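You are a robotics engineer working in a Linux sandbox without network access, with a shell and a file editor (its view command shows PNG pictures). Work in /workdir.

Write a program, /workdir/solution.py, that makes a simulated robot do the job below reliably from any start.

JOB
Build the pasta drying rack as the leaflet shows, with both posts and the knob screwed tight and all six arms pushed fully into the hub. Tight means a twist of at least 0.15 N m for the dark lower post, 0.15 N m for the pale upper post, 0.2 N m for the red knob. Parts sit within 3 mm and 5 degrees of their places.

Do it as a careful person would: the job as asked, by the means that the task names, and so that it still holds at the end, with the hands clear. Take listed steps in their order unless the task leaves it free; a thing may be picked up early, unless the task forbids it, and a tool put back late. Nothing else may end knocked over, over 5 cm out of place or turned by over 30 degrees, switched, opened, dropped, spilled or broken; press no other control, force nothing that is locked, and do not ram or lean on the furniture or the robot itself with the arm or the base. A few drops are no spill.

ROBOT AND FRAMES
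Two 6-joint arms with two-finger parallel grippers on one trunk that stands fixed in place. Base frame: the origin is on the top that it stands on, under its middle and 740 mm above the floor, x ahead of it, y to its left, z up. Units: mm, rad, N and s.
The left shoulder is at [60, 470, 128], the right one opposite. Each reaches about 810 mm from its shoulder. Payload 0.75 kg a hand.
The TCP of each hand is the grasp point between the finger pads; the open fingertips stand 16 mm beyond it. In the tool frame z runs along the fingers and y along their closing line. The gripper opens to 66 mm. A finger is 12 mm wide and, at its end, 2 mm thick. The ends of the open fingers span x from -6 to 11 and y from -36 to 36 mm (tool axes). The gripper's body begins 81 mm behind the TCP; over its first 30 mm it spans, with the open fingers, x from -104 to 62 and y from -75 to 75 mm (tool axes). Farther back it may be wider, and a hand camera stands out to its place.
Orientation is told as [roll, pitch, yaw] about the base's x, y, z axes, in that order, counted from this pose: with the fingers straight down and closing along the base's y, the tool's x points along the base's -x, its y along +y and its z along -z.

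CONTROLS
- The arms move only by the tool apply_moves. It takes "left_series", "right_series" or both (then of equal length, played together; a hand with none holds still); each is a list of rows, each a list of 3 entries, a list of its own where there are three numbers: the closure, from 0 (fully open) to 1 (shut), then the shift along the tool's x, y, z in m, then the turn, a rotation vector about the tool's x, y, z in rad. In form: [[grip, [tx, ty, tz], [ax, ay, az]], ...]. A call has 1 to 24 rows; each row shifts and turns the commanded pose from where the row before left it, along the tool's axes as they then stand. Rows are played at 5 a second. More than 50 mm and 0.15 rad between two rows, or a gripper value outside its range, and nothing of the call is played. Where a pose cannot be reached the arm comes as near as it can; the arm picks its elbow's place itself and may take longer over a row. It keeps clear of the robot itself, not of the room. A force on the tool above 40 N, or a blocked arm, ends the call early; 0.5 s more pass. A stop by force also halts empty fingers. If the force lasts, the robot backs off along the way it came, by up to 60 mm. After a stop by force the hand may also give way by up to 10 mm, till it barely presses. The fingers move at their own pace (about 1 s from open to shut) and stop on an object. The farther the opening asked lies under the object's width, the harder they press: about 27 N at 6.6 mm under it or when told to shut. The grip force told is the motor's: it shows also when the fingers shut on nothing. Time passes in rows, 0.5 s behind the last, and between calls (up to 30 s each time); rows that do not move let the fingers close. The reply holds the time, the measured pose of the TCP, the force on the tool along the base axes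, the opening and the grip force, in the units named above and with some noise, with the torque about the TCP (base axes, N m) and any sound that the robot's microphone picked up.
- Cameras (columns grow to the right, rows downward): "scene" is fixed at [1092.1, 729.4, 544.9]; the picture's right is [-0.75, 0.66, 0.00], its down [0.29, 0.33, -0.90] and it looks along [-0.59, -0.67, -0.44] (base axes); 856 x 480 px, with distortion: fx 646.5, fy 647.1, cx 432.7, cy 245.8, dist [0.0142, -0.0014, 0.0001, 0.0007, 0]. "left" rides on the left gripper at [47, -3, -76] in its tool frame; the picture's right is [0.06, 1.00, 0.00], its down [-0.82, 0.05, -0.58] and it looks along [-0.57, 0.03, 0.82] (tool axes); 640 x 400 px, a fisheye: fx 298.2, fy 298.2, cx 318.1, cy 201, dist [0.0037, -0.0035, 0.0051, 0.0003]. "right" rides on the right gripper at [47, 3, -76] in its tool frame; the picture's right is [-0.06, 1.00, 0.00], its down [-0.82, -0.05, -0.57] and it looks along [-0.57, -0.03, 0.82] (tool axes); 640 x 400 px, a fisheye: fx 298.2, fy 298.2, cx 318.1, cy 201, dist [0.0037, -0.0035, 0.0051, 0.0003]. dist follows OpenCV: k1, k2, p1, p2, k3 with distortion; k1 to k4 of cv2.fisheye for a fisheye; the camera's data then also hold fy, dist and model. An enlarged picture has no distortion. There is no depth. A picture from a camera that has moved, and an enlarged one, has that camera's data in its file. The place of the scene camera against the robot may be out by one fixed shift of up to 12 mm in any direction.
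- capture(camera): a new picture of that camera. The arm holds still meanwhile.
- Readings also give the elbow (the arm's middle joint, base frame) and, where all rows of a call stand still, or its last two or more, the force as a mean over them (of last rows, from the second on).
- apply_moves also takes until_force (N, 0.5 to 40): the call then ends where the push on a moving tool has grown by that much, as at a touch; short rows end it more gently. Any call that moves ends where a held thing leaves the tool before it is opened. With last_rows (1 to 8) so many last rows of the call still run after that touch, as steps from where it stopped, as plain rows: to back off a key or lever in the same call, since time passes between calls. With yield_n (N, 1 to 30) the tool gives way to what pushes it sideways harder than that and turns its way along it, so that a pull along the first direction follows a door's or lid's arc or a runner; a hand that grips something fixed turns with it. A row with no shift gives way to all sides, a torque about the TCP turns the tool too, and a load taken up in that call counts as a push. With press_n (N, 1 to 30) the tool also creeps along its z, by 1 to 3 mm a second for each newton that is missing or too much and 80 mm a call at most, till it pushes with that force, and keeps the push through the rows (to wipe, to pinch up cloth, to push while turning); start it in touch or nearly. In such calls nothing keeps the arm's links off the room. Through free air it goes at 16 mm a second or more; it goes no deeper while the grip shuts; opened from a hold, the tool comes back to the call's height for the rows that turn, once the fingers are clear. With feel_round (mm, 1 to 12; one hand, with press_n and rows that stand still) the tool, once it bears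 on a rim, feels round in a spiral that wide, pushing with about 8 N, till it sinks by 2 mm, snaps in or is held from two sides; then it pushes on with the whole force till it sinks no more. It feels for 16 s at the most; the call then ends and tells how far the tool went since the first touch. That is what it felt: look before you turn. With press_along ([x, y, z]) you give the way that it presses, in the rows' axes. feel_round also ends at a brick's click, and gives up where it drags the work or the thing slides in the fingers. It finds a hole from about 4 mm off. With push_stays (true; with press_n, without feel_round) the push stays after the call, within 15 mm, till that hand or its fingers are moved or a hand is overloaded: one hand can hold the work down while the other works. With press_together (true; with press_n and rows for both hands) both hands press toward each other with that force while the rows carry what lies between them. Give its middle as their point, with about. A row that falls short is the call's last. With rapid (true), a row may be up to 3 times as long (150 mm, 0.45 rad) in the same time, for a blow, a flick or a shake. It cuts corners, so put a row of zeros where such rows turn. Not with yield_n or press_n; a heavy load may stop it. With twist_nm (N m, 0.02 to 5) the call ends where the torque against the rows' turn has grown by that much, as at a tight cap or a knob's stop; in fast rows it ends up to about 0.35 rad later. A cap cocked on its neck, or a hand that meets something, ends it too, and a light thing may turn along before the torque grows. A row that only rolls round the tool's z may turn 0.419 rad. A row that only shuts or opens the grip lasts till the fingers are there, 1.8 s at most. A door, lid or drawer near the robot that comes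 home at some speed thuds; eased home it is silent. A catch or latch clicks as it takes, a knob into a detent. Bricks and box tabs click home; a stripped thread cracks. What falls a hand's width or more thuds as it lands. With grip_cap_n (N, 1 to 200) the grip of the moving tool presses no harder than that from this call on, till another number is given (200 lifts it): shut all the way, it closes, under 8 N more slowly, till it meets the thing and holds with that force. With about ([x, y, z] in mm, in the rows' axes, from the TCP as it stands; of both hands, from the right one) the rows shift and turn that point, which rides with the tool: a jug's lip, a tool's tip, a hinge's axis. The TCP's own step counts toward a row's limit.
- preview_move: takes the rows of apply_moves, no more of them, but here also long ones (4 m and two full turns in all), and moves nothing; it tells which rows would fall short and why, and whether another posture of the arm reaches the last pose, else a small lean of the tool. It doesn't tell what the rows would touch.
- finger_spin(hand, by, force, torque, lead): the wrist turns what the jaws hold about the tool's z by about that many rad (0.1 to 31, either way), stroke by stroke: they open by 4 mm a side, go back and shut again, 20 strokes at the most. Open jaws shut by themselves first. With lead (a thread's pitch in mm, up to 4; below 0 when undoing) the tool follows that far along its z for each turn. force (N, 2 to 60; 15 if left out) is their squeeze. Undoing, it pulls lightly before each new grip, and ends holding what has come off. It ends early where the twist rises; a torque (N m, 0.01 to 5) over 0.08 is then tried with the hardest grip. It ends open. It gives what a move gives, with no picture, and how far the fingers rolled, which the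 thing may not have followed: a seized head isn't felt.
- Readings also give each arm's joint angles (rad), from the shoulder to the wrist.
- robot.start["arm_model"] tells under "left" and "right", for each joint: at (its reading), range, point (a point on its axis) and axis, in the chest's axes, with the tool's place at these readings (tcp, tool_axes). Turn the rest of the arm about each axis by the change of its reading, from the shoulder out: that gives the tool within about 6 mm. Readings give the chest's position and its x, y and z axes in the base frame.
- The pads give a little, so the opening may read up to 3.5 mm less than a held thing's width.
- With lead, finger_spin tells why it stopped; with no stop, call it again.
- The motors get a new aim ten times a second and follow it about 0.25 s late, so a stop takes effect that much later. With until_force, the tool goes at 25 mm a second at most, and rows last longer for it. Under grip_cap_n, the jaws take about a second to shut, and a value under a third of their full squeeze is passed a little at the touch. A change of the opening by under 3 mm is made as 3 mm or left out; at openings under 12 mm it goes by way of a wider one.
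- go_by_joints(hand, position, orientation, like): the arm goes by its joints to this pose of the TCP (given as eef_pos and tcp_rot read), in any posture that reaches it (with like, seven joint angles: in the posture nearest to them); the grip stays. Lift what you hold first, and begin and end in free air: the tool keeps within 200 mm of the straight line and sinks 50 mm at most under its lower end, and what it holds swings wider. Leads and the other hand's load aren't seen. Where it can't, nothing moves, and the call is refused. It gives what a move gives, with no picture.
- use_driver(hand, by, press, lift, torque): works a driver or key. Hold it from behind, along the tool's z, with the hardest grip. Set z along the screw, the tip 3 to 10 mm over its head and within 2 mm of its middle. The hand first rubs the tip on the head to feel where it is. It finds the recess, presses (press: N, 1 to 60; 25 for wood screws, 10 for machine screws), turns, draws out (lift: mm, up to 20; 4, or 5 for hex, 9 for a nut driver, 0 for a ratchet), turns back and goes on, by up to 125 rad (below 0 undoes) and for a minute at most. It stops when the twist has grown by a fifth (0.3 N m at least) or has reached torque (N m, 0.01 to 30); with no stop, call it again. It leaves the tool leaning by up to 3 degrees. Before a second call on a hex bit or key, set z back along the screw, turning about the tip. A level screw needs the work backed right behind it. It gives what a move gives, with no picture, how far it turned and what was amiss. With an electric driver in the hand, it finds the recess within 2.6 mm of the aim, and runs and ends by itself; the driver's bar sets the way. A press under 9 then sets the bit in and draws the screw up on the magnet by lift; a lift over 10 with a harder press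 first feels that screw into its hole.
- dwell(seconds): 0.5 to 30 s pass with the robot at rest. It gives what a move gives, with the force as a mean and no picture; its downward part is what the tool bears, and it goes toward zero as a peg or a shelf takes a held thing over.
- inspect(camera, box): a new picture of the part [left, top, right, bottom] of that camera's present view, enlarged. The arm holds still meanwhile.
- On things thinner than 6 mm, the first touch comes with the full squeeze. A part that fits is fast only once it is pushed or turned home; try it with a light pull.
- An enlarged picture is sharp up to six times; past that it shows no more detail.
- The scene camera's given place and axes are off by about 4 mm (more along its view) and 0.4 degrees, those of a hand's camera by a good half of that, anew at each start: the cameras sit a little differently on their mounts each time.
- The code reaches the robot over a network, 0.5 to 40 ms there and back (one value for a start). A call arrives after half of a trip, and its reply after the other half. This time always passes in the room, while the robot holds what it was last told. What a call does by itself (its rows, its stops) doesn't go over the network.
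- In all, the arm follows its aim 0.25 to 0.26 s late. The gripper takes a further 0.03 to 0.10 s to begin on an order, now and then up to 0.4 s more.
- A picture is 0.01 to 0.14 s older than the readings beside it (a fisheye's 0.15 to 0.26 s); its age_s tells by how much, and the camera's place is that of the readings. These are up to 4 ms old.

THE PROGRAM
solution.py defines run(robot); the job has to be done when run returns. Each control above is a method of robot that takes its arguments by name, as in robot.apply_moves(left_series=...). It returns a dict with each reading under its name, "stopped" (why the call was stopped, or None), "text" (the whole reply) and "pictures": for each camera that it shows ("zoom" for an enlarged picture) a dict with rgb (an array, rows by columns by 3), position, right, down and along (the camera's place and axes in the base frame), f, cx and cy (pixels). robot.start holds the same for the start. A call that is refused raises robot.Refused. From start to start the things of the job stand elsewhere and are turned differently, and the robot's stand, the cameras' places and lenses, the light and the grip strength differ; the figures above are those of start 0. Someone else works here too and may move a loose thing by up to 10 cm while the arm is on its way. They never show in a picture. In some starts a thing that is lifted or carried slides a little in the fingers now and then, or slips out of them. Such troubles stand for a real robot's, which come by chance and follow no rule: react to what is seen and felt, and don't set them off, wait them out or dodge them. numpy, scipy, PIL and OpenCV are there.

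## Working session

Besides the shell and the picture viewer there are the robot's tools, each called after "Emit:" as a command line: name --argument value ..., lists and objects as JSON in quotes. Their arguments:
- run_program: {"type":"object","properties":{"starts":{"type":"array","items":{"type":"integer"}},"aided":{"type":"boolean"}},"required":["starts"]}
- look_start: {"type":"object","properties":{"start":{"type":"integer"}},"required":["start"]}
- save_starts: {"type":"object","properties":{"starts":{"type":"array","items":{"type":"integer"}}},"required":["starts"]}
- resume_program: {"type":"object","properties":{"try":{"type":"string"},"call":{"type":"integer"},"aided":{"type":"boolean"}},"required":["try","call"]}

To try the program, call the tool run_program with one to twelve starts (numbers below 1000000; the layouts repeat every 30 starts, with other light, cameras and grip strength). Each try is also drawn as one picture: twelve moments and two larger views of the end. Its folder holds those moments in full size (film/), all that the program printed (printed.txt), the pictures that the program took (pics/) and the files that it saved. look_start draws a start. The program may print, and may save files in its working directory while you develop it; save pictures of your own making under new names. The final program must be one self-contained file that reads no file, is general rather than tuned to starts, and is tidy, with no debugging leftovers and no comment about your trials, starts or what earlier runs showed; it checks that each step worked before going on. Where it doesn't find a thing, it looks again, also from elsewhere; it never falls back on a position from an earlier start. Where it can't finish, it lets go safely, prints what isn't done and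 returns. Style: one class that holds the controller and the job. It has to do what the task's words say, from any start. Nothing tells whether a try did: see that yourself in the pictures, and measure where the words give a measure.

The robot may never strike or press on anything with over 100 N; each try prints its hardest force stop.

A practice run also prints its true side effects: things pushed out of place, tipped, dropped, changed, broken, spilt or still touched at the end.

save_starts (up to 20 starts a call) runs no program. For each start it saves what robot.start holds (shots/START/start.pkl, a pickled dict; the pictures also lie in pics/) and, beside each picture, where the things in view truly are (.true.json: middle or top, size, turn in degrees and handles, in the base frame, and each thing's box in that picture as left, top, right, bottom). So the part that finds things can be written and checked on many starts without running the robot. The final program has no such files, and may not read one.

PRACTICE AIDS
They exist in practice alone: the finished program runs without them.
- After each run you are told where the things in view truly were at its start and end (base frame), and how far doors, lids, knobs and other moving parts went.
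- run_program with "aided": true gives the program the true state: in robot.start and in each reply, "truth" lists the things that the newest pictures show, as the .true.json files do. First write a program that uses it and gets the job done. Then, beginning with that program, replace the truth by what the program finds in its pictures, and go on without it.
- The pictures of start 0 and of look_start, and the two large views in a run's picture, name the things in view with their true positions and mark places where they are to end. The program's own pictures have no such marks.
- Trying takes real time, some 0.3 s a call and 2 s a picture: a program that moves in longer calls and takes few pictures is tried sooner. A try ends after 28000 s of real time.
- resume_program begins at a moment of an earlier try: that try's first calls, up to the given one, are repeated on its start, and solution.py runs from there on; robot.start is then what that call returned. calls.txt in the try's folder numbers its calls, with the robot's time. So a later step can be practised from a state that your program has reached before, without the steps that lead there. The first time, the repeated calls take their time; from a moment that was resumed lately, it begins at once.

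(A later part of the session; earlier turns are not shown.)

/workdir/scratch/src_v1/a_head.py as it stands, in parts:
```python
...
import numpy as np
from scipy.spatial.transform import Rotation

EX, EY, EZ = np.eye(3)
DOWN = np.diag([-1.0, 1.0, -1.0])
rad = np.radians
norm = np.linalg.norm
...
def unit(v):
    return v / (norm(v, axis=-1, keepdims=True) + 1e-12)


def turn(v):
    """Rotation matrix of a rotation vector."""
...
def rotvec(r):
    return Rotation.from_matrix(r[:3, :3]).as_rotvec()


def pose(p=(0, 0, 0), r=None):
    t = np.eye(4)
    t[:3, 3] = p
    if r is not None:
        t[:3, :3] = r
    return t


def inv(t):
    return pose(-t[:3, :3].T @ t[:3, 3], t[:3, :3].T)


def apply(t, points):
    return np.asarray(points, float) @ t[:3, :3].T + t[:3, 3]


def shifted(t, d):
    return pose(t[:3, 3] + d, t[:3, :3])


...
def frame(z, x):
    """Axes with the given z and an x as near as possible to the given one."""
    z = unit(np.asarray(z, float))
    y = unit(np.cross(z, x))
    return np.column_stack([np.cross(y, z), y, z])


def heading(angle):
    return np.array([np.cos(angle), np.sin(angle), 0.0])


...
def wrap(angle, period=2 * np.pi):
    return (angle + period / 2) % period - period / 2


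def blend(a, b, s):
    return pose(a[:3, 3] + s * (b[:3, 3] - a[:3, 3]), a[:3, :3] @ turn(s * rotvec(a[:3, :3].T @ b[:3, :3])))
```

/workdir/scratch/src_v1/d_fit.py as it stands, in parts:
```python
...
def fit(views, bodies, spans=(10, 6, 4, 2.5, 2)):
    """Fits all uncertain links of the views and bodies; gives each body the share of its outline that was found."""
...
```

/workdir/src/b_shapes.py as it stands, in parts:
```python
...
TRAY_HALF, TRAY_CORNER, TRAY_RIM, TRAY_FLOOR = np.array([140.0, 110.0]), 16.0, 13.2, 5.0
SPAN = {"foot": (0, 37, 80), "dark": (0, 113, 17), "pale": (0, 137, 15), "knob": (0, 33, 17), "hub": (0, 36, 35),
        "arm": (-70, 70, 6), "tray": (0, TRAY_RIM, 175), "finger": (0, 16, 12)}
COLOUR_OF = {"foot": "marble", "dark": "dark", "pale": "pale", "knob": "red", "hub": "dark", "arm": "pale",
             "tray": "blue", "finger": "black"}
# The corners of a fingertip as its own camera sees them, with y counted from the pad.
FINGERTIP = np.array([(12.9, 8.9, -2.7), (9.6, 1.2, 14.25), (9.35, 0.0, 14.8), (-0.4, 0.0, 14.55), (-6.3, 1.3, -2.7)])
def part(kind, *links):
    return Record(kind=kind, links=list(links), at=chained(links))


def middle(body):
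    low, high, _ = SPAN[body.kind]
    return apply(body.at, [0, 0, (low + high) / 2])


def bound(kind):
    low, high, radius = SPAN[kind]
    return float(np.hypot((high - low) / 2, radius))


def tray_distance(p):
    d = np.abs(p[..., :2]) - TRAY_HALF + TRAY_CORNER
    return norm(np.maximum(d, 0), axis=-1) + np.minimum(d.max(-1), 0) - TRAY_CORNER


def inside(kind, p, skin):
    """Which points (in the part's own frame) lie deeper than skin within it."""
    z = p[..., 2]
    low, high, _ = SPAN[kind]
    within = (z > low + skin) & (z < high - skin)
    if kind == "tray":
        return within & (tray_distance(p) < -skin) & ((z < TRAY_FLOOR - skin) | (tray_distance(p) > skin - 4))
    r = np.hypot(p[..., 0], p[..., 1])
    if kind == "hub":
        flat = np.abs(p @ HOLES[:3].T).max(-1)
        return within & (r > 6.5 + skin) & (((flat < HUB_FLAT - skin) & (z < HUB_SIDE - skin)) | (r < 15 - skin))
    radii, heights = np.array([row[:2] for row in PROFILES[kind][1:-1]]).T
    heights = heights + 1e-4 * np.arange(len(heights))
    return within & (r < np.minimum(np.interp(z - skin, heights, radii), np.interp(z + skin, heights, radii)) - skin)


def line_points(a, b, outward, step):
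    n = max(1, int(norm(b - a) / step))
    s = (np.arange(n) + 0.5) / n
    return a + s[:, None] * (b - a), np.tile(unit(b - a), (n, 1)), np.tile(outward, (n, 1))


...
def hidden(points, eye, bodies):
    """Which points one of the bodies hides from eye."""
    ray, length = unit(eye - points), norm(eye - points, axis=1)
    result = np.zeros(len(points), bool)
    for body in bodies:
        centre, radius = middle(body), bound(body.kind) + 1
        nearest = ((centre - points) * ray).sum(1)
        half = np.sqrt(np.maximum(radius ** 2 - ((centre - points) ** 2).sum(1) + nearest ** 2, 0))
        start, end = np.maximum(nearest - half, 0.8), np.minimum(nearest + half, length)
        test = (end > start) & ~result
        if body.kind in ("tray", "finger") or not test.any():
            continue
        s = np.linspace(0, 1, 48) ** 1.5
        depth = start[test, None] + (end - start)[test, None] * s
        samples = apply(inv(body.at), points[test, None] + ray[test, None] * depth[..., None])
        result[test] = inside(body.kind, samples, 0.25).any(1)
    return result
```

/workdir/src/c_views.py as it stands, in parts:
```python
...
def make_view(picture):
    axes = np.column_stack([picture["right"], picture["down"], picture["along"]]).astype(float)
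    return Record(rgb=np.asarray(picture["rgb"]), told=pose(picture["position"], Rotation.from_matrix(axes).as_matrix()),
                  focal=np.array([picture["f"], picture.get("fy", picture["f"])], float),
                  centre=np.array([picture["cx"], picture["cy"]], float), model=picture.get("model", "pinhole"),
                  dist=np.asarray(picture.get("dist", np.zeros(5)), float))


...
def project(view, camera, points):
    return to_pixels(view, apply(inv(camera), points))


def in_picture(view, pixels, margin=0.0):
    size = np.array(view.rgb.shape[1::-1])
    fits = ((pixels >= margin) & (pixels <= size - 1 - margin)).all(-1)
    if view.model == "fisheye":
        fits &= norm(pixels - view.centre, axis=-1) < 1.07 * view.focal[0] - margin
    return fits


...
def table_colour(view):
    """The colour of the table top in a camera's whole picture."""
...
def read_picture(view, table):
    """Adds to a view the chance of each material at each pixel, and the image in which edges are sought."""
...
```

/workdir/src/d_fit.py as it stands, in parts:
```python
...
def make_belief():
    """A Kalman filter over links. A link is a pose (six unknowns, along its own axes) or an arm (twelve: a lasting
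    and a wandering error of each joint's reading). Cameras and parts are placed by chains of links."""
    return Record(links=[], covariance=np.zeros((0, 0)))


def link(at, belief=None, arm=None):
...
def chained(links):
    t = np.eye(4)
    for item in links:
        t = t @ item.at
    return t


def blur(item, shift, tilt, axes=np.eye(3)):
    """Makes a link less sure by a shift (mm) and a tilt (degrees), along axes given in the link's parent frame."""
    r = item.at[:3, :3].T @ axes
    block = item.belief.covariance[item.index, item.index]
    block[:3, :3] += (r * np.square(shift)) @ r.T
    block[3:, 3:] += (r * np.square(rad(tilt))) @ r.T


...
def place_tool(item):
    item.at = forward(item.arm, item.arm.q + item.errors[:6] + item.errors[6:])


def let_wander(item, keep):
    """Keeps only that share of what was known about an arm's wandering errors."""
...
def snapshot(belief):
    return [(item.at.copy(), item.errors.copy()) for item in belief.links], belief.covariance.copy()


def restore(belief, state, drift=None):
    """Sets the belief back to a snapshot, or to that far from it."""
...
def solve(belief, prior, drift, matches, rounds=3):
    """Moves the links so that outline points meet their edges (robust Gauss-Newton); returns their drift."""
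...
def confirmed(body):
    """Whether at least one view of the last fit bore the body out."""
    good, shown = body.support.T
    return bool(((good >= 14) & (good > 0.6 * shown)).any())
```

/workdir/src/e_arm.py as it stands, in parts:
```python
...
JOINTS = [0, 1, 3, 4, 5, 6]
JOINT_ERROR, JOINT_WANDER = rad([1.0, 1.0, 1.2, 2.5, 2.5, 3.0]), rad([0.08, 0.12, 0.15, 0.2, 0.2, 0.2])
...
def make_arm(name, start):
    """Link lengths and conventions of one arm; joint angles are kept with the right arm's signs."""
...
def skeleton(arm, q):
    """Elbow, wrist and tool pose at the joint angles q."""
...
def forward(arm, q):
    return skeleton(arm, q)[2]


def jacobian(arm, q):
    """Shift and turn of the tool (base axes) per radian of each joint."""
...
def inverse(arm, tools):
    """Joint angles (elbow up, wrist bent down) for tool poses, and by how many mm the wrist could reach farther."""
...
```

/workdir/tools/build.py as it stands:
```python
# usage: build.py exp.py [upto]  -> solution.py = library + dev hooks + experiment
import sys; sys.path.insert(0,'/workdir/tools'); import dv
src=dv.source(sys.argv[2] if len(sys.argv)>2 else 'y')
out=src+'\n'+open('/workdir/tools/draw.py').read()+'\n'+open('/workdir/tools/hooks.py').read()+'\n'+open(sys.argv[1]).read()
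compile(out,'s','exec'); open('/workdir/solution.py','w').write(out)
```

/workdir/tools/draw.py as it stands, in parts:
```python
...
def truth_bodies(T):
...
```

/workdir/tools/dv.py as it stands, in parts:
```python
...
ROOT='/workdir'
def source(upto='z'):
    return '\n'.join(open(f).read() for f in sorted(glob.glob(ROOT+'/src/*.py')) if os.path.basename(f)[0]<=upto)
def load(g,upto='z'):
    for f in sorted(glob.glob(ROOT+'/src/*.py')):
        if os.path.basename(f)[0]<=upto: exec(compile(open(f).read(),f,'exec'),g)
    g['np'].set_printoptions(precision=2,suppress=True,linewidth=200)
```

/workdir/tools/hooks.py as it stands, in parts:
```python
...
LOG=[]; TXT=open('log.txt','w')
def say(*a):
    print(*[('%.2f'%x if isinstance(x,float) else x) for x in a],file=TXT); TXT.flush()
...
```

View /workdir/scratch/a.jpg

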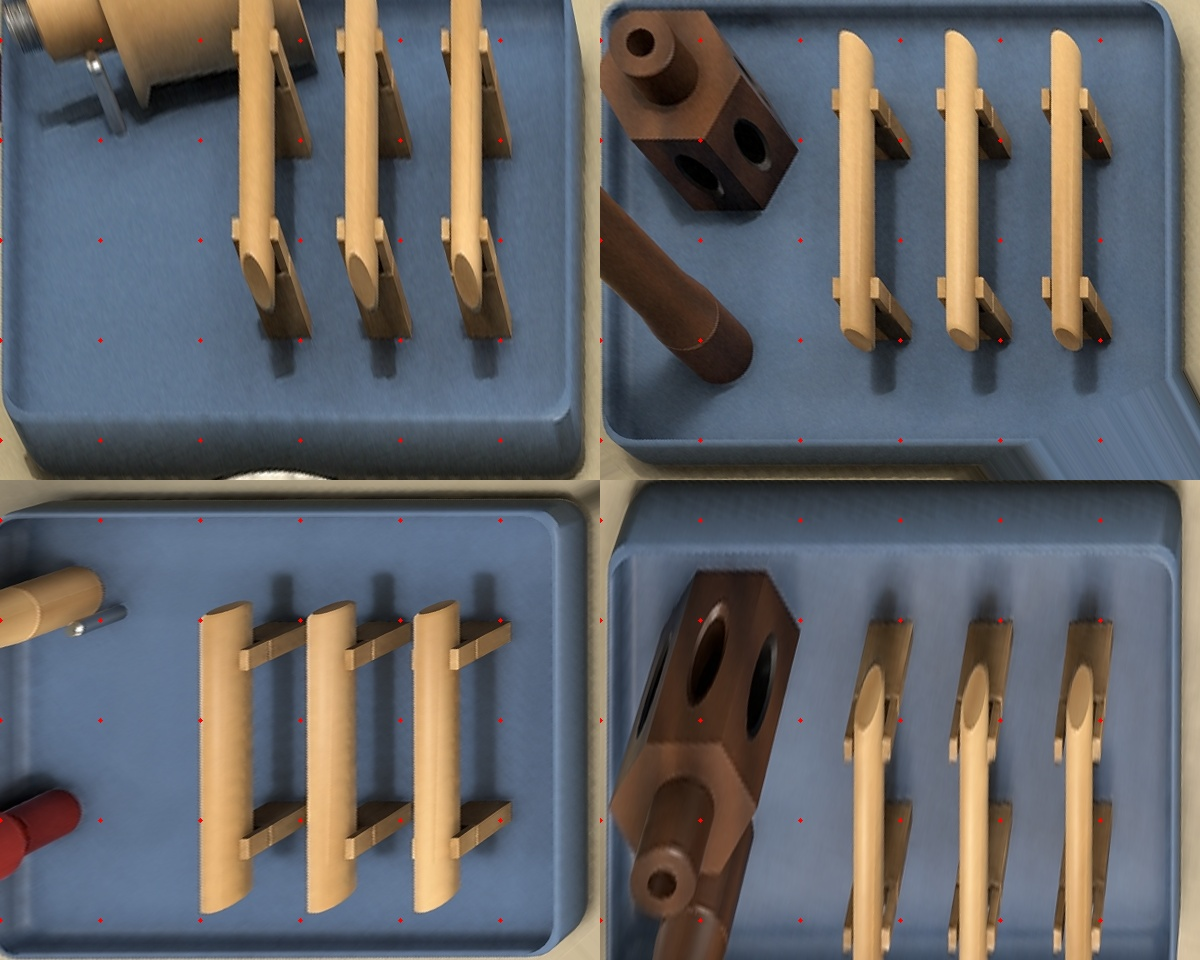

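```bash
cd /workdir; python3 - <<'E'
p='/workdir/src/a_head.py'; s=open(p).read()
s=s.replace("from scipy.spatial.transform import Rotation","from scipy.spatial import cKDTree\nfrom scipy.spatial.transform import Rotation")
open(p,'w').write(s)
p='/workdir/src/b_shapes.py'; s=open(p).read()
s=s.replace('''def inside(kind, p, skin):''','''def cylinder_distance(p, radius, low, high):
    d = np.stack([np.hypot(p[..., 0], p[..., 1]) - radius, np.abs(p[..., 2] - (low + high) / 2) - (high - low) / 2], -1)
    return norm(np.maximum(d, 0), axis=-1) + np.minimum(d.max(-1), 0)


def distance(body, points):
    """How far the points lie outside a body, in mm."""
    p = apply(inv(body.at), points)
    x, y, z = np.moveaxis(p, -1, 0)
    if body.kind == "leaflet":
        face = x * np.cos(LEAFLET_LEAN) + z * np.sin(LEAFLET_LEAN)
        d = np.stack([face, np.abs(y) - LEAFLET_HALF, z - SPAN["leaflet"][1], -x - LEAFLET_DEPTH], -1)
        return norm(np.maximum(d, 0), axis=-1) + np.minimum(d.max(-1), 0)
    if body.kind == "tray":
        edge = tray_distance(p)
        rim = np.hypot(edge + 2, np.maximum(z + 2 - TRAY_RIM, 0)) - 2
        cradles = np.stack([np.abs((np.clip(x, -28, 120) + 29) % 50 - 25) + np.abs(x - np.clip(x, -28, 120)) - 10,
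                            np.abs(np.abs(y) - 45) - 4, z - CRADLE_Z], -1)
        peg = cylinder_distance(p - [-90, 55 * np.sign(body.at[1, 3]), 0], 3.5, 0, 20)
        return np.min([rim, np.maximum(edge, z - TRAY_FLOOR), norm(np.maximum(cradles, 0), axis=-1), peg], axis=0)
    return np.min([cylinder_distance(p, *piece) for piece in CYLINDERS[body.kind]], axis=0)


def skin(kind):
    """Points all over a part, in its own frame."""
    around = np.array([heading(rad(30 * k)) for k in range(12)])
    return np.vstack([around[::1 if radius > 10 else 3] * radius + EZ * z for radius, low, high in CYLINDERS[kind]
                      for z in np.linspace(low, high, int((high - low) / 14) + 2)])


def inside(kind, p, skin):''').replace("def inside(kind, p, skin):","def inside(kind, p, depth):")
a=s.index("def inside("); b=s.index("def line_points")
s=s[:a]+s[a:b].replace("skin","depth").replace("deeper than depth","that deep")+s[b:]
s=s.replace('''"finger": (0, 16, 12)}''','''"finger": (0, 16, 12), "leaflet": (0, 265, 250)}
CRADLE_Z = 23.0
LEAFLET_HALF, LEAFLET_DEPTH, LEAFLET_LEAN = 210.0, 193.0, rad(27)
# Cylinders (radius, bottom, top) that together enclose each part.
CYLINDERS = {"foot": [(80, 0, 24), (4, 24, 37)], "dark": [(17, 0, 23), (14.5, 23, 88), (16, 88, 100), (4, 100, 113)],
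             "pale": [(13.5, 0, 22), (12, 22, 82), (15, 82, 90), (6, 90, 137)], "knob": [(12, 0, 15), (17, 15, 33)],
             "hub": [(34.6, 0, 26), (15, 26, 36)], "arm": [(6, -70, 70)]}''')
s=s.replace('''"tray": "blue", "finger": "black"}''','''"tray": "blue", "finger": "black", "leaflet": "marble"}''')
s=s.replace('("tray", "finger") or','("tray", "finger", "leaflet") or')
open(p,'w').write(s)
p='/workdir/src/e_arm.py'; s=open(p).read()
s+='''

def joints_for(arm, tools):
    """The readings at which the tool truly has these poses, and how awkward each is (infinite if out of reach)."""
    q, spare = inverse(arm, tools)
    q = q - arm.joints.errors[:6] - arm.joints.errors[6:]
    room = np.minimum(q - arm.limits[:, 0], arm.limits[:, 1] - q).min(-1)
    bend = q[..., 4]
    cost = (np.exp(-np.maximum(spare, 0) / 20) * 3 + np.exp(-np.maximum(room, 0) / 0.2) * 2 + 0.25 * q[..., 3] ** 2
            + 0.05 * q[..., 5] ** 2 + np.exp((0.25 - bend) / 0.2) * 2)
    return q, np.where((spare > 2.5) & (room > 0.05) & (bend > 0.25), cost, np.inf)


def true_pose(arm, q):
    return forward(arm, q + arm.joints.errors[:6] + arm.joints.errors[6:])


def box_points(low, high, step=18.0):
    axes = [np.linspace(a, b, int(np.ceil((b - a) / step)) + 1) for a, b in zip(low, high)]
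    grid = np.stack(np.meshgrid(*axes), -1).reshape(-1, 3)
    return grid[(np.isclose(grid, low) | np.isclose(grid, high)).any(1)]


def finger_points():
    """Points over one finger, with y counted from its pad."""
    sections = np.array([(-70, -30, 30, 42), (-40, -29, 29, 33), (-3, -6.5, 13, 9), (15, -0.5, 9.5, 1.5)])
    levels = [(z, *(np.interp(z, sections[:, 0], sections[:, k]) for k in (1, 2, 3)))
              for z in (15, 10, 4, -3, -11, -20, -30, -42, -56)]
    return np.unique(np.vstack([box_points((low, 0, z), (high, thick, z), 14.0) for z, low, high, thick in levels]), axis=0)


FINGER = finger_points()
HOUSING = np.vstack([box_points((-30, -72, -105), (30, 72, -72)), box_points((30, -20, -92), (62, 20, -66)),
                     box_points((-104, -25, -135), (-40, 25, -85))])


def arm_points(arm, q, opening):
    """Points over the arm and its hand, and the room (mm) that each needs round it."""
    elbow, wrist, tool = skeleton(arm, q + arm.joints.errors[:6] + arm.joints.errors[6:])
    finger = FINGER + EY * opening / 2
    joints = [arm.shoulder, elbow, wrist, apply(tool, [0, 0, -120])]
    bones = np.vstack([np.linspace(a, b, n)[1:] for a, b, n in zip(joints, joints[1:], (8, 11, 5))])
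    points = np.vstack([apply(tool, np.vstack([finger, finger * [1, -1, 1], HOUSING])), bones])
    return points, np.repeat([0.0, 7.0, 42.0], [2 * len(finger), len(HOUSING), len(bones)])
'''
open(p,'w').write(s)
E
cat > src/k_robot.py <<'E'

# ---------------------------------------------------------------- the controller and the job

FULL_OPENING = 66.0
FRICTION_BAND = rad([0.2, 0.95, 0.45, 0.15, 0.2, 0.2])


class RackBuilder:
    """A step that cannot be done raises RuntimeError with the reason."""

    def __init__(self, robot):
        self.robot, self.belief = robot, make_belief()
        self.parts, self.fixtures, self.rack = [], [], []
        self.arms = self.left, self.right = [make_arm(name, robot.start) for name in ("left", "right")]
        for arm, other in zip(self.arms, self.arms[::-1]):
            arm.other, arm.load, arm.asked = other, None, FULL_OPENING
            arm.lead = np.array([-FRICTION_BAND, FRICTION_BAND])
            arm.joints = link(np.eye(4), self.belief, arm)
            self.belief.covariance[arm.joints.index, arm.joints.index] = np.diag(np.r_[JOINT_ERROR, JOINT_WANDER] ** 2)
        self.note_readings(robot.start)
        self.scene = self.make_camera("scene", [], np.eye(4), 8.0, 0.4)
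        for arm in self.arms:
            arm.aim, arm.last_seen = arm.q.copy(), arm.q.copy()
            arm.camera = self.make_camera(arm.name, [arm.joints], arm.read, 2.5, 0.25)

    # ------------------------------------------------------------ talking to the robot

    def call(self, name, **arguments):
        reply = getattr(self.robot, name)(**arguments)
        if "left_eef_pos" in reply:
            self.note_readings(reply)
        return reply

    def note_readings(self, reply):
        """The joint angles are told coarsely, so they are refined from the told pose of the tool."""
        for arm in self.arms:
            axes = Rotation.from_euler("xyz", reply[arm.name + "_tcp_rot"]).as_matrix() @ DOWN
            arm.read = pose(reply[arm.name + "_eef_pos"], axes)
            q = np.array(reply[arm.name + "_joint angles"])[JOINTS] * arm.sign
            slope, coarse = jacobian(arm, q), forward(arm, q)
            weight = np.r_[np.full(3, 1 / 0.15), np.full(3, 1 / 0.0006)]
            miss = np.r_[arm.read[:3, 3] - coarse[:3, 3], rotvec(axes @ coarse[:3, :3].T)]
            rows = slope * weight[:, None]
            arm.q = q + np.linalg.solve(rows.T @ rows + np.eye(6) / 0.0005 ** 2, rows.T @ (miss * weight))
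            arm.force = np.array(reply.get(arm.name + "_mean force", reply[arm.name + "_ft_force"]))
            arm.torque = np.array(reply[arm.name + "_torque"])
            arm.opening, arm.squeeze = reply[arm.name + "_opening"], reply[arm.name + "_grasp_force"]
            place_tool(arm.joints)
        self.place_parts()

    def place_parts(self):
        for body in self.parts + self.fixtures:
            body.at = chained(body.links)

    def play(self, paths, **options):
        """Plays a row for each set of joint aims in paths, a list of (arm, aims); returns why it stopped, or None."""
        count = max(len(path) for _, path in paths)
        paths = [(arm, list(path) + [path[-1]] * (count - len(path))) for arm, path in paths]
        for first in range(0, count, 24):
            series = {}
            for arm, path in paths:
                rows, before = [], forward(arm, arm.aim)
                for q in path[first:first + 24]:
                    after = forward(arm, q)
                    step = inv(before) @ after
                    rows.append([1 - arm.asked / FULL_OPENING, (step[:3, 3] / 1000).tolist(), rotvec(step).tolist()])
                    before, arm.aim = after, np.array(q)
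                series[arm.name + "_series"] = rows
            reply = self.call("apply_moves", **series, **options)
            if reply["stopped"]:
                for arm, _ in paths:
                    arm.aim = arm.q.copy()
                return reply["stopped"]
        return None

    def set_fingers(self, arm, opening):
        arm.asked = float(np.clip(opening, 0, FULL_OPENING))
        self.play([(arm, [arm.aim])])

    def take_bearings(self, arm):
        """Gives the arm an absolute aim, since rows only count from the last one."""
        aim = arm.q + arm.lead.mean(0)
        tool = forward(arm, aim)
        self.call("go_by_joints", hand=arm.name, position=tool[:3, 3].tolist(),
                  orientation=Rotation.from_matrix(tool[:3, :3] @ DOWN).as_euler("xyz").tolist(),
                  like=np.insert(aim * arm.sign, 2, 0.0).tolist())
        arm.aim = aim

    # ------------------------------------------------------------ moving soft joints exactly

    @staticmethod
    def paced(arm, q, waypoints, stride):
        """Joint angles from q through the waypoints, at most stride mm apart and within a row's turn."""
        rows = []
        for goal in waypoints:
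            tools = [forward(arm, q + (goal - q) * s) for s in np.linspace(0, 1, 5)]
            shift = max(norm(b[:3, 3] - a[:3, 3]) for a, b in zip(tools, tools[1:])) * 4
            angle = max(norm(rotvec(inv(a) @ b)) for a, b in zip(tools, tools[1:])) * 4
            n = int(max(1, np.ceil(shift / stride), np.ceil(angle / min(0.135, stride / 100))))
            rows += [q + (goal - q) * (i + 1) / n for i in range(n)]
            q = goal
        return rows

    def glide(self, moves, stride=30.0, **options):
        """Takes the readings through waypoints, given as a list of (arm, waypoints). Each joint's aim leads it by
        its friction; the leads are learnt from where the joints come to rest."""
        paths, lessons = [], []
        for arm, waypoints in moves:
            aims, q, lead, way = [], arm.q, arm.aim - arm.q, np.zeros(6)
            for goal in self.paced(arm, q, waypoints, stride):
                way = np.where(np.abs(goal - q) > 1.5e-4, np.sign(goal - q), way)
                lead = np.where(way == 0, lead, np.where(way > 0, arm.lead[1], arm.lead[0]))
                aims.append(goal + lead)
                q = goal
            paths.append((arm, self.paced(arm, arm.aim, aims, 45.0) + [aims[-1]] * 2
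                          + [aims[-1] - 0.6 * way * FRICTION_BAND]))
            lessons.append((arm, arm.q.copy(), q, way, lead))
        stopped = self.play(paths, **options)
        for arm, start, goal, way, lead in lessons if not stopped else ():
            self.learn_leads(arm, start, goal, way, lead)
        return stopped

    @staticmethod
    def learn_leads(arm, start, goal, way, lead):
        short = np.clip(goal - arm.q, -0.02, 0.02)
        stuck = (np.abs(arm.q - start) < 2e-4) & (np.abs(short) > 3e-4)
        far = np.abs(goal - start) > 0.03
        for j in np.flatnonzero(way):
            edge = int(way[j] > 0)
            arm.lead[edge, j] = lead[j] + short[j] + stuck[j] * way[j] * 0.25 * FRICTION_BAND[j]
            width = way[j] * (arm.lead[edge, j] - arm.lead[1 - edge, j])
            width = width - far[j] * way[j] * short[j]
            arm.lead[1 - edge, j] = arm.lead[edge, j] - way[j] * np.clip(width, FRICTION_BAND[j], 3.2 * FRICTION_BAND[j])

    def settle(self, arm, tool, within=0.5, point=None):
        """Corrects the arm till the tool, and a point given in the tool's frame, lie within so many mm of the goal."""
        marks = np.array([np.zeros(3), -60 * EZ, 40 * EX, np.zeros(3) if point is None else point])
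        for attempt in range(7):
            miss = norm(apply(arm.joints.at, marks) - apply(tool, marks), axis=1).max()
            if miss < within or attempt == 6:
                return miss
            if self.glide([(arm, [self.solved(arm, tool)])], 10.0):
                raise RuntimeError(f"the {arm.name} arm was stopped")

    @staticmethod
    def solved(arm, tool):
        q, cost = joints_for(arm, tool)
        if not np.isfinite(cost).all():
            raise RuntimeError(f"the {arm.name} arm cannot reach its goal")
        return q

    def line(self, arm, tool):
        """Joint waypoints that take the tool straight to a pose."""
        start = arm.joints.at
        count = int(norm(tool[:3, 3] - start[:3, 3]) / 8 + norm(rotvec(inv(start) @ tool)) / 0.08) + 1
        return list(self.solved(arm, np.array([blend(start, tool, (i + 1) / count) for i in range(count)])))

    def slide(self, arm, tool, stride=10.0, within=None, point=None):
        if self.glide([(arm, self.line(arm, tool))], stride):
            raise RuntimeError(f"the {arm.name} arm was stopped")
        if within:
            self.settle(arm, tool, within, point)

    # ------------------------------------------------------------ keeping clear of things

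    def clearances(self, arm, postures, opening=None, load=None, without=()):
        """For each posture the least room (mm) that the arm and its load, given as (kind, hold), have."""
        clouds, margins = zip(*(arm_points(arm, q, arm.opening if opening is None else opening) for q in postures))
        points, margin = np.array(clouds), margins[0]
        if load is not None:
            carried = apply(load[1], skin(load[0]))
            points = np.concatenate([points, [apply(true_pose(arm, q), carried) for q in postures]], axis=1)
            margin = np.r_[margin, np.zeros(len(carried))]
        room = points[..., 2].copy()
        for body in self.parts + self.fixtures:
            if body is not arm.load and not any(body is b for b in without):
                near = norm(points - middle(body), axis=-1) < bound(body.kind) + 90
                room[near] = np.minimum(room[near], distance(body, points[near]))
        others, other_margin = arm_points(arm.other, arm.other.q, arm.other.opening)
        for keep in (other_margin < 20, other_margin >= 20):
            gap = cKDTree(others[keep]).query(points, distance_upper_bound=130)[0]
            room = np.minimum(room, gap - other_margin[keep].max())
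        return (room - margin).min(1)

    @staticmethod
    def raised(arm, q, height, inward=0.0):
        """The posture with the tool that much higher, and drawn in as far as the arm's reach demands."""
        tool = shifted(forward(arm, q), EZ * height)
        back = -heading(q[0])
        for step in np.arange(inward, inward + 300, 15):
            lifted, spare = inverse(arm, shifted(tool, back * step))
            if spare > 6 or height == inward == 0:
                break
        lifted[3::2] = q[3::2] + wrap(lifted[3::2] - q[3::2])
        return np.clip(lifted, arm.limits[:, 0] + 0.06, arm.limits[:, 1] - 0.06)

    def route(self, arm, goal, room=16.0):
        """Joint waypoints to the goal that keep clear of everything, or None."""
        load = arm.load and (arm.load.kind, arm.load.links[-1].at)
        ends = self.clearances(arm, [arm.q, goal], load=load)
        lifts = [(0, 0), (40, 0), (90, 0), (160, 0), (60, 90), (230, 40), (150, 150), (300, 120)]
        pairs = sorted(((a, b) for a in lifts for b in lifts), key=lambda pair: sum(pair[0]) + sum(pair[1]))
        for between in ([], [self.home(arm)]):
            for first, last in pairs:
                way = [self.raised(arm, arm.q, *first), *between, self.raised(arm, goal, *last), goal]
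                way = [q for q, before in zip(way, [arm.q] + way) if np.abs(q - before).max() > 1e-5] or [goal]
                postures = self.paced(arm, arm.q, way, 18.0)
                places = np.array([forward(arm, q)[:3, 3] for q in [arm.q] + postures])
                gone = np.cumsum(norm(np.diff(places, axis=0), axis=1))
                needed = np.minimum(room, np.minimum(ends[0] + 0.2 * gone, ends[1] + 0.2 * (gone[-1] - gone)) - 1.5)
                if all((self.clearances(arm, postures[k::3], load=load) >= needed[k::3]).all()
                       for k in range(min(3, len(postures)))):
                    return way
        return None

    def travel(self, arm, goal, room=16.0):
        way = self.route(arm, goal, room)
        if way is None:
            raise RuntimeError(f"the {arm.name} arm finds no free way")
        if self.glide([(arm, way)], 25.0 if arm.load else 36.0):
            raise RuntimeError(f"the {arm.name} arm was stopped on its way")

    @staticmethod
    def home(arm):
        return inverse(arm, pose([290, 520 * arm.side, 250], turn(-EY * rad(10)) @ DOWN))[0]

    def park(self, arm):
        if np.abs(arm.q - self.home(arm)).max() > 0.08:
            self.travel(arm, self.home(arm))
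E
cat > src/l_look.py <<'E'

    # ------------------------------------------------------------ looking

    def make_camera(self, name, carriers, carrier_pose, shift, tilt):
        lens = make_view(self.robot.start["pictures"][name])
        mount = link(inv(carrier_pose) @ lens.told, self.belief)
        blur(mount, shift, tilt)
        return Record(name=name, links=carriers + [mount], lens=lens, table=table_colour(lens))

    def picture(self, camera, points=None, border=6.0):
        """A camera's whole picture, or an enlarged one of the points with a border (mm); None if they are out of it."""
        if points is None:
            view = make_view(self.call("capture", camera=camera.name)["pictures"][camera.name])
            if camera.table is None:
                camera.table = table_colour(view)
        else:
            box = self.box_round(camera, points, border)
            if box is None:
                return None
            view = make_view(self.call("inspect", camera=camera.name, box=box)["pictures"]["zoom"])
        view.links = camera.links
        return read_picture(view, self.scene.table if camera.table is None else camera.table)

    @staticmethod
    def box_round(camera, points, border):
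        lens, at = camera.lens, chained(camera.links)
        pixels = project(lens, at, points)
        shown = in_picture(lens, pixels) & (unit(points - at[:3, 3]) @ at[:3, 2] > 0.55)
        if shown.mean() < 0.15:
            return None
        size = np.array(lens.rgb.shape[1::-1], float)
        low, high = pixels[shown].min(0), pixels[shown].max(0)
        extent = high - low + 2 * border * lens.focal / np.median(norm(points[shown] - at[:3, 3], axis=1))
        if lens.model == "fisheye":
            extent = np.full(2, np.clip(extent.max(), 100, 340))
        else:
            extent = size * np.clip((extent / size).max(), 1 / 6, 1)
        corner = np.clip((low + high - extent) / 2, 0, size - extent)
        return np.r_[corner, corner + extent].round().astype(int).tolist()

    def look(self, bodies, views):
        """Fits the bodies to the views, leaving out those that the views contradict; returns those that were seen."""
        for arm in self.arms:
            let_wander(arm.joints, 0.95 * np.exp(-norm((arm.q - arm.last_seen) * [1, 1, 1, 1, 1, 0.3]) / 0.7))
            arm.last_seen = arm.q.copy()
        for camera in (self.scene, self.left.camera, self.right.camera):
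            blur(camera.links[-1], 0.04, 0.005)
        views, bodies = [view for view in views if view is not None], list(bodies)
        state = snapshot(self.belief)
        while bodies and views:
            fit(self.belief, views, bodies, self.parts + self.fixtures)
            doubted = [b for b in bodies if not confirmed(b) and b.support[:, 1].max() >= 14]
            if not doubted:
                return [b for b in bodies if confirmed(b)]
            worst = min(doubted, key=lambda b: b.support[:, 0].sum() / b.support[:, 1].sum())
            bodies = [b for b in bodies if b is not worst]
            restore(self.belief, state)
            self.place_parts()
        return []

    def sees(self, body, views, with_them=()):
        return any(b is body for b in self.look([body, *with_them], views))

    def calibrate_mount(self, arm):
        """The fingertips in the hand's own picture tell where its camera sits."""
        fingers = [part("finger", arm.joints, link(pose([0, side * arm.opening / 2, 0], np.diag([1, side, 1]))))
                   for side in (-1, 1)]
        tips = np.vstack([apply(finger.at, FINGERTIP) for finger in fingers])
        return len(self.look(fingers, [self.picture(arm.camera, tips)])) == 2

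    def add_body(self, kind, at, shift, tilt):
        body = part(kind, link(at, self.belief))
        blur(body.links[0], shift, tilt)
        (self.fixtures if kind in ("tray", "leaflet") else self.parts).append(body)
        return body

    def lookouts(self, arm):
        """Postures from which a hand's camera overlooks its half of the table."""
        places = [(340, 420, 250, 0, -10), (410, 300, 235, -60, -12), (500, 470, 220, -120, 12), (400, 400, 215, 45, 0)]
        return [inverse(arm, pose([x, y * arm.side, z], turn(EZ * rad(yaw * arm.side)) @ turn(EY * rad(pitch)) @ DOWN))[0]
                for x, y, z, yaw, pitch in places]
E
cat > exp/common.py <<'E'
def from_truth(c,robot,rng=np.random.default_rng(0)):
    T=robot.start['truth']; T=T['things'] if isinstance(T,dict) else T
    for b in truth_bodies(T):
        at=shifted(b.at,np.r_[rng.normal(0,1,2),0])
        c.add_body(b.kind,at,(6,6,0.3),(0.1,0.1,2 if b.kind in('arm','hub','tray') else 0))
    for t in T:
        if 'leaflet' in t['name']:
            R=turn(EZ*rad(wrap(t['yaw']-90,180))); c.add_body('leaflet',pose(np.r_[t['centre'][:2],0]+R[:,0]*96.5,R),0,0)
    return T
def report(c):
    for a in c.arms: say(a.name,'off',np.degrees(a.joints.errors[:6]),'wan',np.degrees(a.joints.errors[6:]),'sd',np.degrees(np.sqrt(np.diag(c.belief.covariance)[a.joints.index][:6])),'mount',a.camera.links[-1].at[:3,3])
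E
cat > exp/e4.py <<'E'
KEEP_PICS=True
def main(robot):
    c=RackBuilder(robot); T=from_truth(c,robot); say([(b.kind,b.at[:3,3]) for b in c.parts+c.fixtures])
    for a in c.arms:
        c.take_bearings(a); say(a.name,np.degrees(a.aim-a.q)); say(c.calibrate_mount(a)); c.park(a)
    things=c.parts+[b for b in c.fixtures if b.kind=='tray']
    V=[c.picture(c.scene,np.array([[x,y,z] for x in(330,690) for y in ys for z in (0,60)],float)) for ys in ((130,450),(-130,130),(-450,-130))]
    say('scene',len(c.look(things,V)),len(things),c.scene.links[0].at[:3,3]-c.scene.lens.told[:3,3])
    for a in c.arms:
        for q in c.lookouts(a):
            c.travel(a,q); say('   err',np.degrees(a.q-q)); b4=a.joints.at.copy()
            s=c.look(things,[c.picture(a.camera)]); say(a.name,len(s),a.joints.at[:3,3]-b4[:3,3],np.degrees(rotvec(inv(b4)@a.joints.at))); report(c)
        c.park(a)
    tb=truth_bodies(T)
    for b,t in zip([b for b in c.parts],[t for t in tb if t.kind!='tray']): say(b.kind,b.at[:3,3]-t.at[:3,3])
    rng=np.random.default_rng(1)
    for a in c.arms:
      for P in ([400,330,220],[430,200,270],[560,330,180]):
        t0=pose([P[0],P[1]*a.side,P[2]],DOWN); c.travel(a,c.solved(a,t0))
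        for k in range(4):
            t=shifted(t0,rng.normal(0,[8,2,1,2][k],3)); n=len(LOG); m=c.settle(a,t,0.4); say(P,'settle',len(LOG)-n,m,np.degrees(a.lead.mean(0)),np.degrees(a.lead[1]-a.lead[0])/2)
      c.park(a)
E
python3 - <<'E'
p='/workdir/tools/build.py'; s=open(p).read()
s=s.replace("+'\\n'+open(sys.argv[1]).read()","+'\\n'+open('/workdir/exp/common.py').read()+'\\n'+open(sys.argv[1]).read()")
open(p,'w').write(s)
p='/workdir/tools/dv.py'; s=open(p).read()
s=s[:s.index('def load')]+'''def load(g,upto='y'):
    open(ROOT+'/scratch/lib.py','w').write(source(upto)); exec(compile(source(upto),ROOT+'/scratch/lib.py','exec'),g)
    g['np'].set_printoptions(precision=2,suppress=True,linewidth=200)
'''
open(p,'w').write(s)
E
python3 tools/build.py exp/e4.py
```

```text
(no output)
```

Emit:
run_program --starts '[7]' --aided true

```text
start 7: the program ran to its end; ended at 245 s after 165 calls; force stops 0; side effects: none; picture: runs/007_start7/film.png
truly, at the start (base frame, mm): marble foot middle [624.0, -35.0, 19.0], turned -90.0 degrees; six-sided hub middle [435.0, -315.0, 23.0], turned 73.0 degrees; wooden arm middle [494.0, 297.0, 23.0], turned 98.0 degrees; wooden arm middle [499.0, -383.0, 23.0], turned 73.0 degrees; wooden arm middle [544.0, 304.0, 23.0], turned 98.0 degrees; wooden arm middle [546.0, -397.0, 23.0], turned 73.0 degrees; wooden arm middle [593.0, 311.0, 23.0], turned 98.0 degrees; wooden arm middle [594.0, -412.0, 23.0], turned 73.0 degrees; dark lower post middle [400.0, -410.0, 62.0], turned 73.0 degrees; pale upper post middle [379.0, 346.0, 74.0], turned 71.0 degrees; red knob middle [385.0, 236.0, 22.0], turned -154.0 degrees; blue parts tray middle [498.0, 298.0, 12.0], turned 98.0 degrees; pasta drying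 rack leaflet middle [198.0, -139.0, 133.0], turned 97.0 degrees; blue parts tray middle [502.0, -384.0, 12.0], turned 73.0 degrees
truly, at the end (base frame, mm): marble foot middle [624.0, -35.0, 19.0], turned -90.0 degrees; six-sided hub middle [435.0, -315.0, 23.0], turned 73.0 degrees; wooden arm middle [494.0, 297.0, 23.0], turned 98.0 degrees; wooden arm middle [499.0, -383.0, 23.0], turned 73.0 degrees; wooden arm middle [544.0, 304.0, 23.0], turned 98.0 degrees; wooden arm middle [546.0, -397.0, 23.0], turned 73.0 degrees; wooden arm middle [593.0, 311.0, 23.0], turned 98.0 degrees; wooden arm middle [594.0, -412.0, 23.0], turned 73.0 degrees; dark lower post middle [400.0, -410.0, 62.0], turned 73.0 degrees; pale upper post middle [379.0, 346.0, 74.0], turned 71.0 degrees; red knob middle [385.0, 236.0, 22.0], turned -154.0 degrees; blue parts tray middle [502.0, -384.0, 12.0], turned 73.0 degrees; blue parts tray middle [498.0, 298.0, 12.0], turned 98.0 degrees; pasta drying rack leaflet middle [198.0, -139.0, 133.0], turned 97.0 degrees
```

```bash
cd /workdir; cat runs/007_start7/log.txt | cut -c1-220
```

```text
[('foot', array([624.13, -35.13,   0.  ])), ('hub', array([ 435.64, -314.9 ,    5.  ])), ('arm', array([493.46, 297.36,  23.  ])), ('arm', array([ 500.3 , -382.05,   23.  ])), ('arm', array([543.3 , 302.73,  23.  ])), ('
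left [ 0.01 -0.16 -0.   -0.11  0.03 -0.  ]
True
right [ 0.   -0.11  0.    0.01 -0.01 -0.  ]
True
scene 12 13 [-4.47  7.78  0.89]
   err [ 0.13  0.87 -0.27 -0.01  0.37 -0.25]
left 6 [ 0.33 -1.68  2.44] [ 0.21 -2.37 -0.28]
left off [-0.58 -1.37  0.97  0.4  -1.92 -0.89] wan [-0.   -0.02  0.02  0.   -0.01 -0.  ] sd [0.45 0.4  0.37 0.31 0.32 0.63] mount [ 48.26  -2.86 -76.47]
right off [0. 0. 0. 0. 0. 0.] wan [0. 0. 0. 0. 0. 0.] sd [1.  1.  1.2 2.5 2.5 3. ] mount [ 49.63   2.64 -76.37]
   err [-0.14  0.07  0.31  0.01 -0.36  0.27]
left 9 [ 3.92 -3.19 -1.98] [-0.19 -0.03 -0.13]
left off [-0.82 -0.67  0.44  0.64 -2.17 -1.32] wan [-0.07  0.11 -0.04 -0.05 -0.18 -0.01] sd [0.26 0.3  0.33 0.22 0.25 0.37] mount [ 47.92  -2.27 -76.67]
right off [0. 0. 0. 0. 0. 0.] wan [0. 0. 0. 0. 0. 0.] sd [1.  1.  1.2 2.5 2.5 3. ] mount [ 49.63   2.64 -76.37]
   err [ 0.1   0.09 -0.23 -0.11  0.06 -0.27]
left 6 [-0.26  3.43 -0.47] [ 0.54 -0.71  0.29]
left off [-0.28 -0.15 -0.22  0.21 -1.63 -0.42] wan [ 0.05  0.03 -0.03 -0.13  0.14  0.12] sd [0.2  0.26 0.3  0.17 0.19 0.24] mount [ 48.09  -2.88 -76.53]
right off [0. 0. 0. 0. 0. 0.] wan [0. 0. 0. 0. 0. 0.] sd [1.  1.  1.2 2.5 2.5 3. ] mount [ 49.63   2.64 -76.37]
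   err [-0.16 -0.28  0.07  0.02  0.06  0.03]
left 5 [ 0.49  0.68 -0.58] [-0.17 -0.24 -0.2 ]
left off [-0.31 -0.06 -0.27  0.26 -1.6  -0.53] wan [ 0.04  0.01  0.05  0.11  0.03 -0.04] sd [0.18 0.25 0.29 0.14 0.17 0.22] mount [ 48.08  -2.89 -76.52]
right off [0. 0. 0. 0. 0. 0.] wan [0. 0. 0. 0. 0. 0.] sd [1.  1.  1.2 2.5 2.5 3. ] mount [ 49.63   2.64 -76.37]
   err [ 0.31  0.66 -0.04 -0.    0.18  0.31]
right 1 [-2.59 -9.68 -3.65] [1.94 0.76 1.69]
left off [-0.28 -0.06 -0.27  0.26 -1.6  -0.52] wan [ 0.01  0.    0.01  0.03  0.01 -0.01] sd [0.18 0.25 0.29 0.14 0.17 0.22] mount [ 48.08  -2.89 -76.52]
right off [-0.66 -0.11  0.72 -1.64  0.5   1.24] wan [-0.   -0.    0.01 -0.01  0.    0.01] sd [0.86 0.77 0.98 0.77 1.4  1.41] mount [ 49.64   2.64 -76.37]
   err [-0.33  0.1   0.02 -0.01  0.03 -0.35]
right 4 [ 2.84 -3.55 13.35] [ 2.85 -0.84 -2.12]
left off [-0.32 -0.06 -0.27  0.27 -1.6  -0.57] wan [ 0.01  0.    0.01  0.03  0.01 -0.01] sd [0.17 0.25 0.29 0.14 0.17 0.21] mount [ 48.09  -2.9  -76.51]
right off [-0.37 -1.31  0.03 -3.48  0.4  -0.2 ] wan [-0.01 -0.1  -0.16  0.02 -0.18  0.05] sd [0.37 0.45 0.58 0.3  0.58 0.51] mount [ 49.58   3.1  -76.37]
   err [ 0.02  0.15  0.14  0.08 -0.24  0.26]
right 7 [  4.74   7.96 -11.07] [ 0.6 -0.  -0.6]
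left off [-0.25 -0.06 -0.27  0.25 -1.6  -0.42] wan [ 0.01  0.    0.01  0.03  0.01 -0.01] sd [0.17 0.25 0.28 0.14 0.17 0.21] mount [ 48.07  -2.84 -76.53]
right off [ 0.5  -0.8   1.11 -3.45 -1.71  0.53] wan [ 0.03  0.04 -0.03  0.1  -0.2   0.05] sd [0.19 0.34 0.46 0.2  0.28 0.26] mount [ 49.56   3.04 -76.39]
   err [ 0.37 -0.38 -0.   -0.21  0.12  0.25]
right 5 [0.96 0.09 1.14] [-0.01 -0.64 -0.08]
left off [-0.3  -0.04 -0.29  0.27 -1.6  -0.51] wan [ 0.01  0.    0.01  0.03  0.01 -0.01] sd [0.17 0.24 0.28 0.14 0.17 0.21] mount [ 48.08  -2.88 -76.52]
right off [ 0.78 -0.74  1.06 -3.82 -1.88  0.77] wan [ 0.05 -0.07 -0.1  -0.07 -0.19  0.05] sd [0.17 0.3  0.37 0.15 0.19 0.23] mount [ 50.06   2.9  -76.14]
foot [ 4.78 -2.75 -0.2 ]
hub [ 1.82 -5.8  -0.32]
arm [ 4.54 14.47  0.23]
arm [ 2.36 -4.83 -0.13]
arm [ 5.   10.25  0.44]
arm [ 3.22 -5.86 -0.14]
arm [7.08 0.32 0.62]
arm [ 2.92 -5.77  0.48]
dark [ 1.97 -5.31  0.23]
pale [ 5.79 -0.07 -0.11]
knob [ 4.86 -0.8  -0.14]
[400, 330, 220] settle 6 0.59 [-0.11 -1.06 -0.22  0.05 -0.1   0.11] [0.17 0.84 0.32 0.16 0.13 0.14]
[400, 330, 220] settle 6 0.36 [-0.13 -1.12 -0.14  0.05 -0.17 -0.27] [0.1  1.   0.37 0.07 0.1  0.1 ]
[400, 330, 220] settle 6 1.02 [ 0.04 -1.05 -0.16  0.01 -0.16 -0.17] [0.1  0.9  0.37 0.13 0.15 0.1 ]
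[400, 330, 220] settle 6 0.85 [ 0.01 -1.06 -0.2   0.07 -0.11 -0.  ] [0.1  0.94 0.36 0.09 0.1  0.11]
[430, 200, 270] settle 6 2.18 [ 0.02 -1.32  0.   -0.12 -0.33 -0.15] [0.11 1.07 0.23 0.15 0.1  0.1 ]
[430, 200, 270] settle 4 0.35 [-0.05 -1.31 -0.08  0.02 -0.25 -0.19] [0.15 1.04 0.23 0.09 0.1  0.16]
[430, 200, 270] settle 6 0.73 [ 0.03 -1.41  0.09 -0.12 -0.41  0.2 ] [0.15 1.04 0.33 0.22 0.16 0.23]
[430, 200, 270] settle 6 0.40 [-0.13 -1.4  -0.    0.07 -0.14 -0.06] [0.11 1.   0.38 0.09 0.17 0.14]
[560, 330, 180] settle 6 2.75 [ 0.01 -1.39 -0.46  0.07  0.    0.05] [0.1  0.99 0.23 0.09 0.21 0.1 ]
[560, 330, 180] settle 6 1.50 [-0.07 -1.31 -0.35  0.04 -0.17  0.01] [0.11 1.09 0.23 0.12 0.1  0.13]
[560, 330, 180] settle 6 1.26 [-0.11 -1.5   0.    0.05 -0.23  0.1 ] [0.1  1.22 0.33 0.18 0.26 0.1 ]
[560, 330, 180] settle 6 2.04 [-0.04 -1.59 -0.09  0.09 -0.01 -0.08] [0.1  0.93 0.43 0.14 0.32 0.13]
[400, 330, 220] settle 4 0.30 [-0.01 -0.8  -0.42 -0.06 -0.11  0.04] [0.15 1.04 0.47 0.1  0.17 0.1 ]
[400, 330, 220] settle 6 0.35 [-0.03 -1.08 -0.23 -0.07 -0.14 -0.  ] [0.12 0.81 0.35 0.08 0.16 0.11]
[400, 330, 220] settle 2 0.31 [-0.06 -1.07 -0.23 -0.06 -0.2  -0.13] [0.13 0.82 0.35 0.08 0.11 0.17]
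[400, 330, 220] settle 6 1.17 [-0.02 -0.81 -0.41 -0.03 -0.   -0.07] [0.1  1.02 0.25 0.07 0.17 0.14]
[430, 200, 270] settle 6 3.12 [-0.02 -1.22 -0.57  0.01  0.2   0.06] [0.11 0.97 0.23 0.07 0.11 0.21]
[430, 200, 270] settle 6 0.85 [-0.09 -1.45 -0.15  0.25  0.01 -0.05] [0.12 0.91 0.23 0.14 0.1  0.19]
[430, 200, 270] settle 6 1.16 [-0.   -1.17 -0.19 -0.01 -0.3  -0.08] [0.1  1.13 0.3  0.11 0.1  0.1 ]
[430, 200, 270] settle 2 0.38 [ 0.05 -1.19 -0.39 -0.08  0.03 -0.04] [0.13 1.15 0.29 0.07 0.21 0.12]
[560, 330, 180] settle 6 1.49 [-0.01 -1.23 -0.78 -0.05  0.23  0.03] [0.12 0.98 0.49 0.13 0.22 0.1 ]
[560, 330, 180] settle 6 1.52 [-0.02 -1.68 -0.06  0.02 -0.21 -0.12] [0.11 1.03 0.32 0.08 0.22 0.17]
[560, 330, 180] settle 2 0.34 [-0.05 -1.5  -0.18 -0.   -0.16  0.03] [0.14 1.21 0.23 0.08 0.1  0.14]
[560, 330, 180] settle 6 2.34 [ 0.02 -1.37 -0.49  0.02  0.19  0.02] [0.1  0.93 0.23 0.07 0.1  0.19]
real 184.21
```

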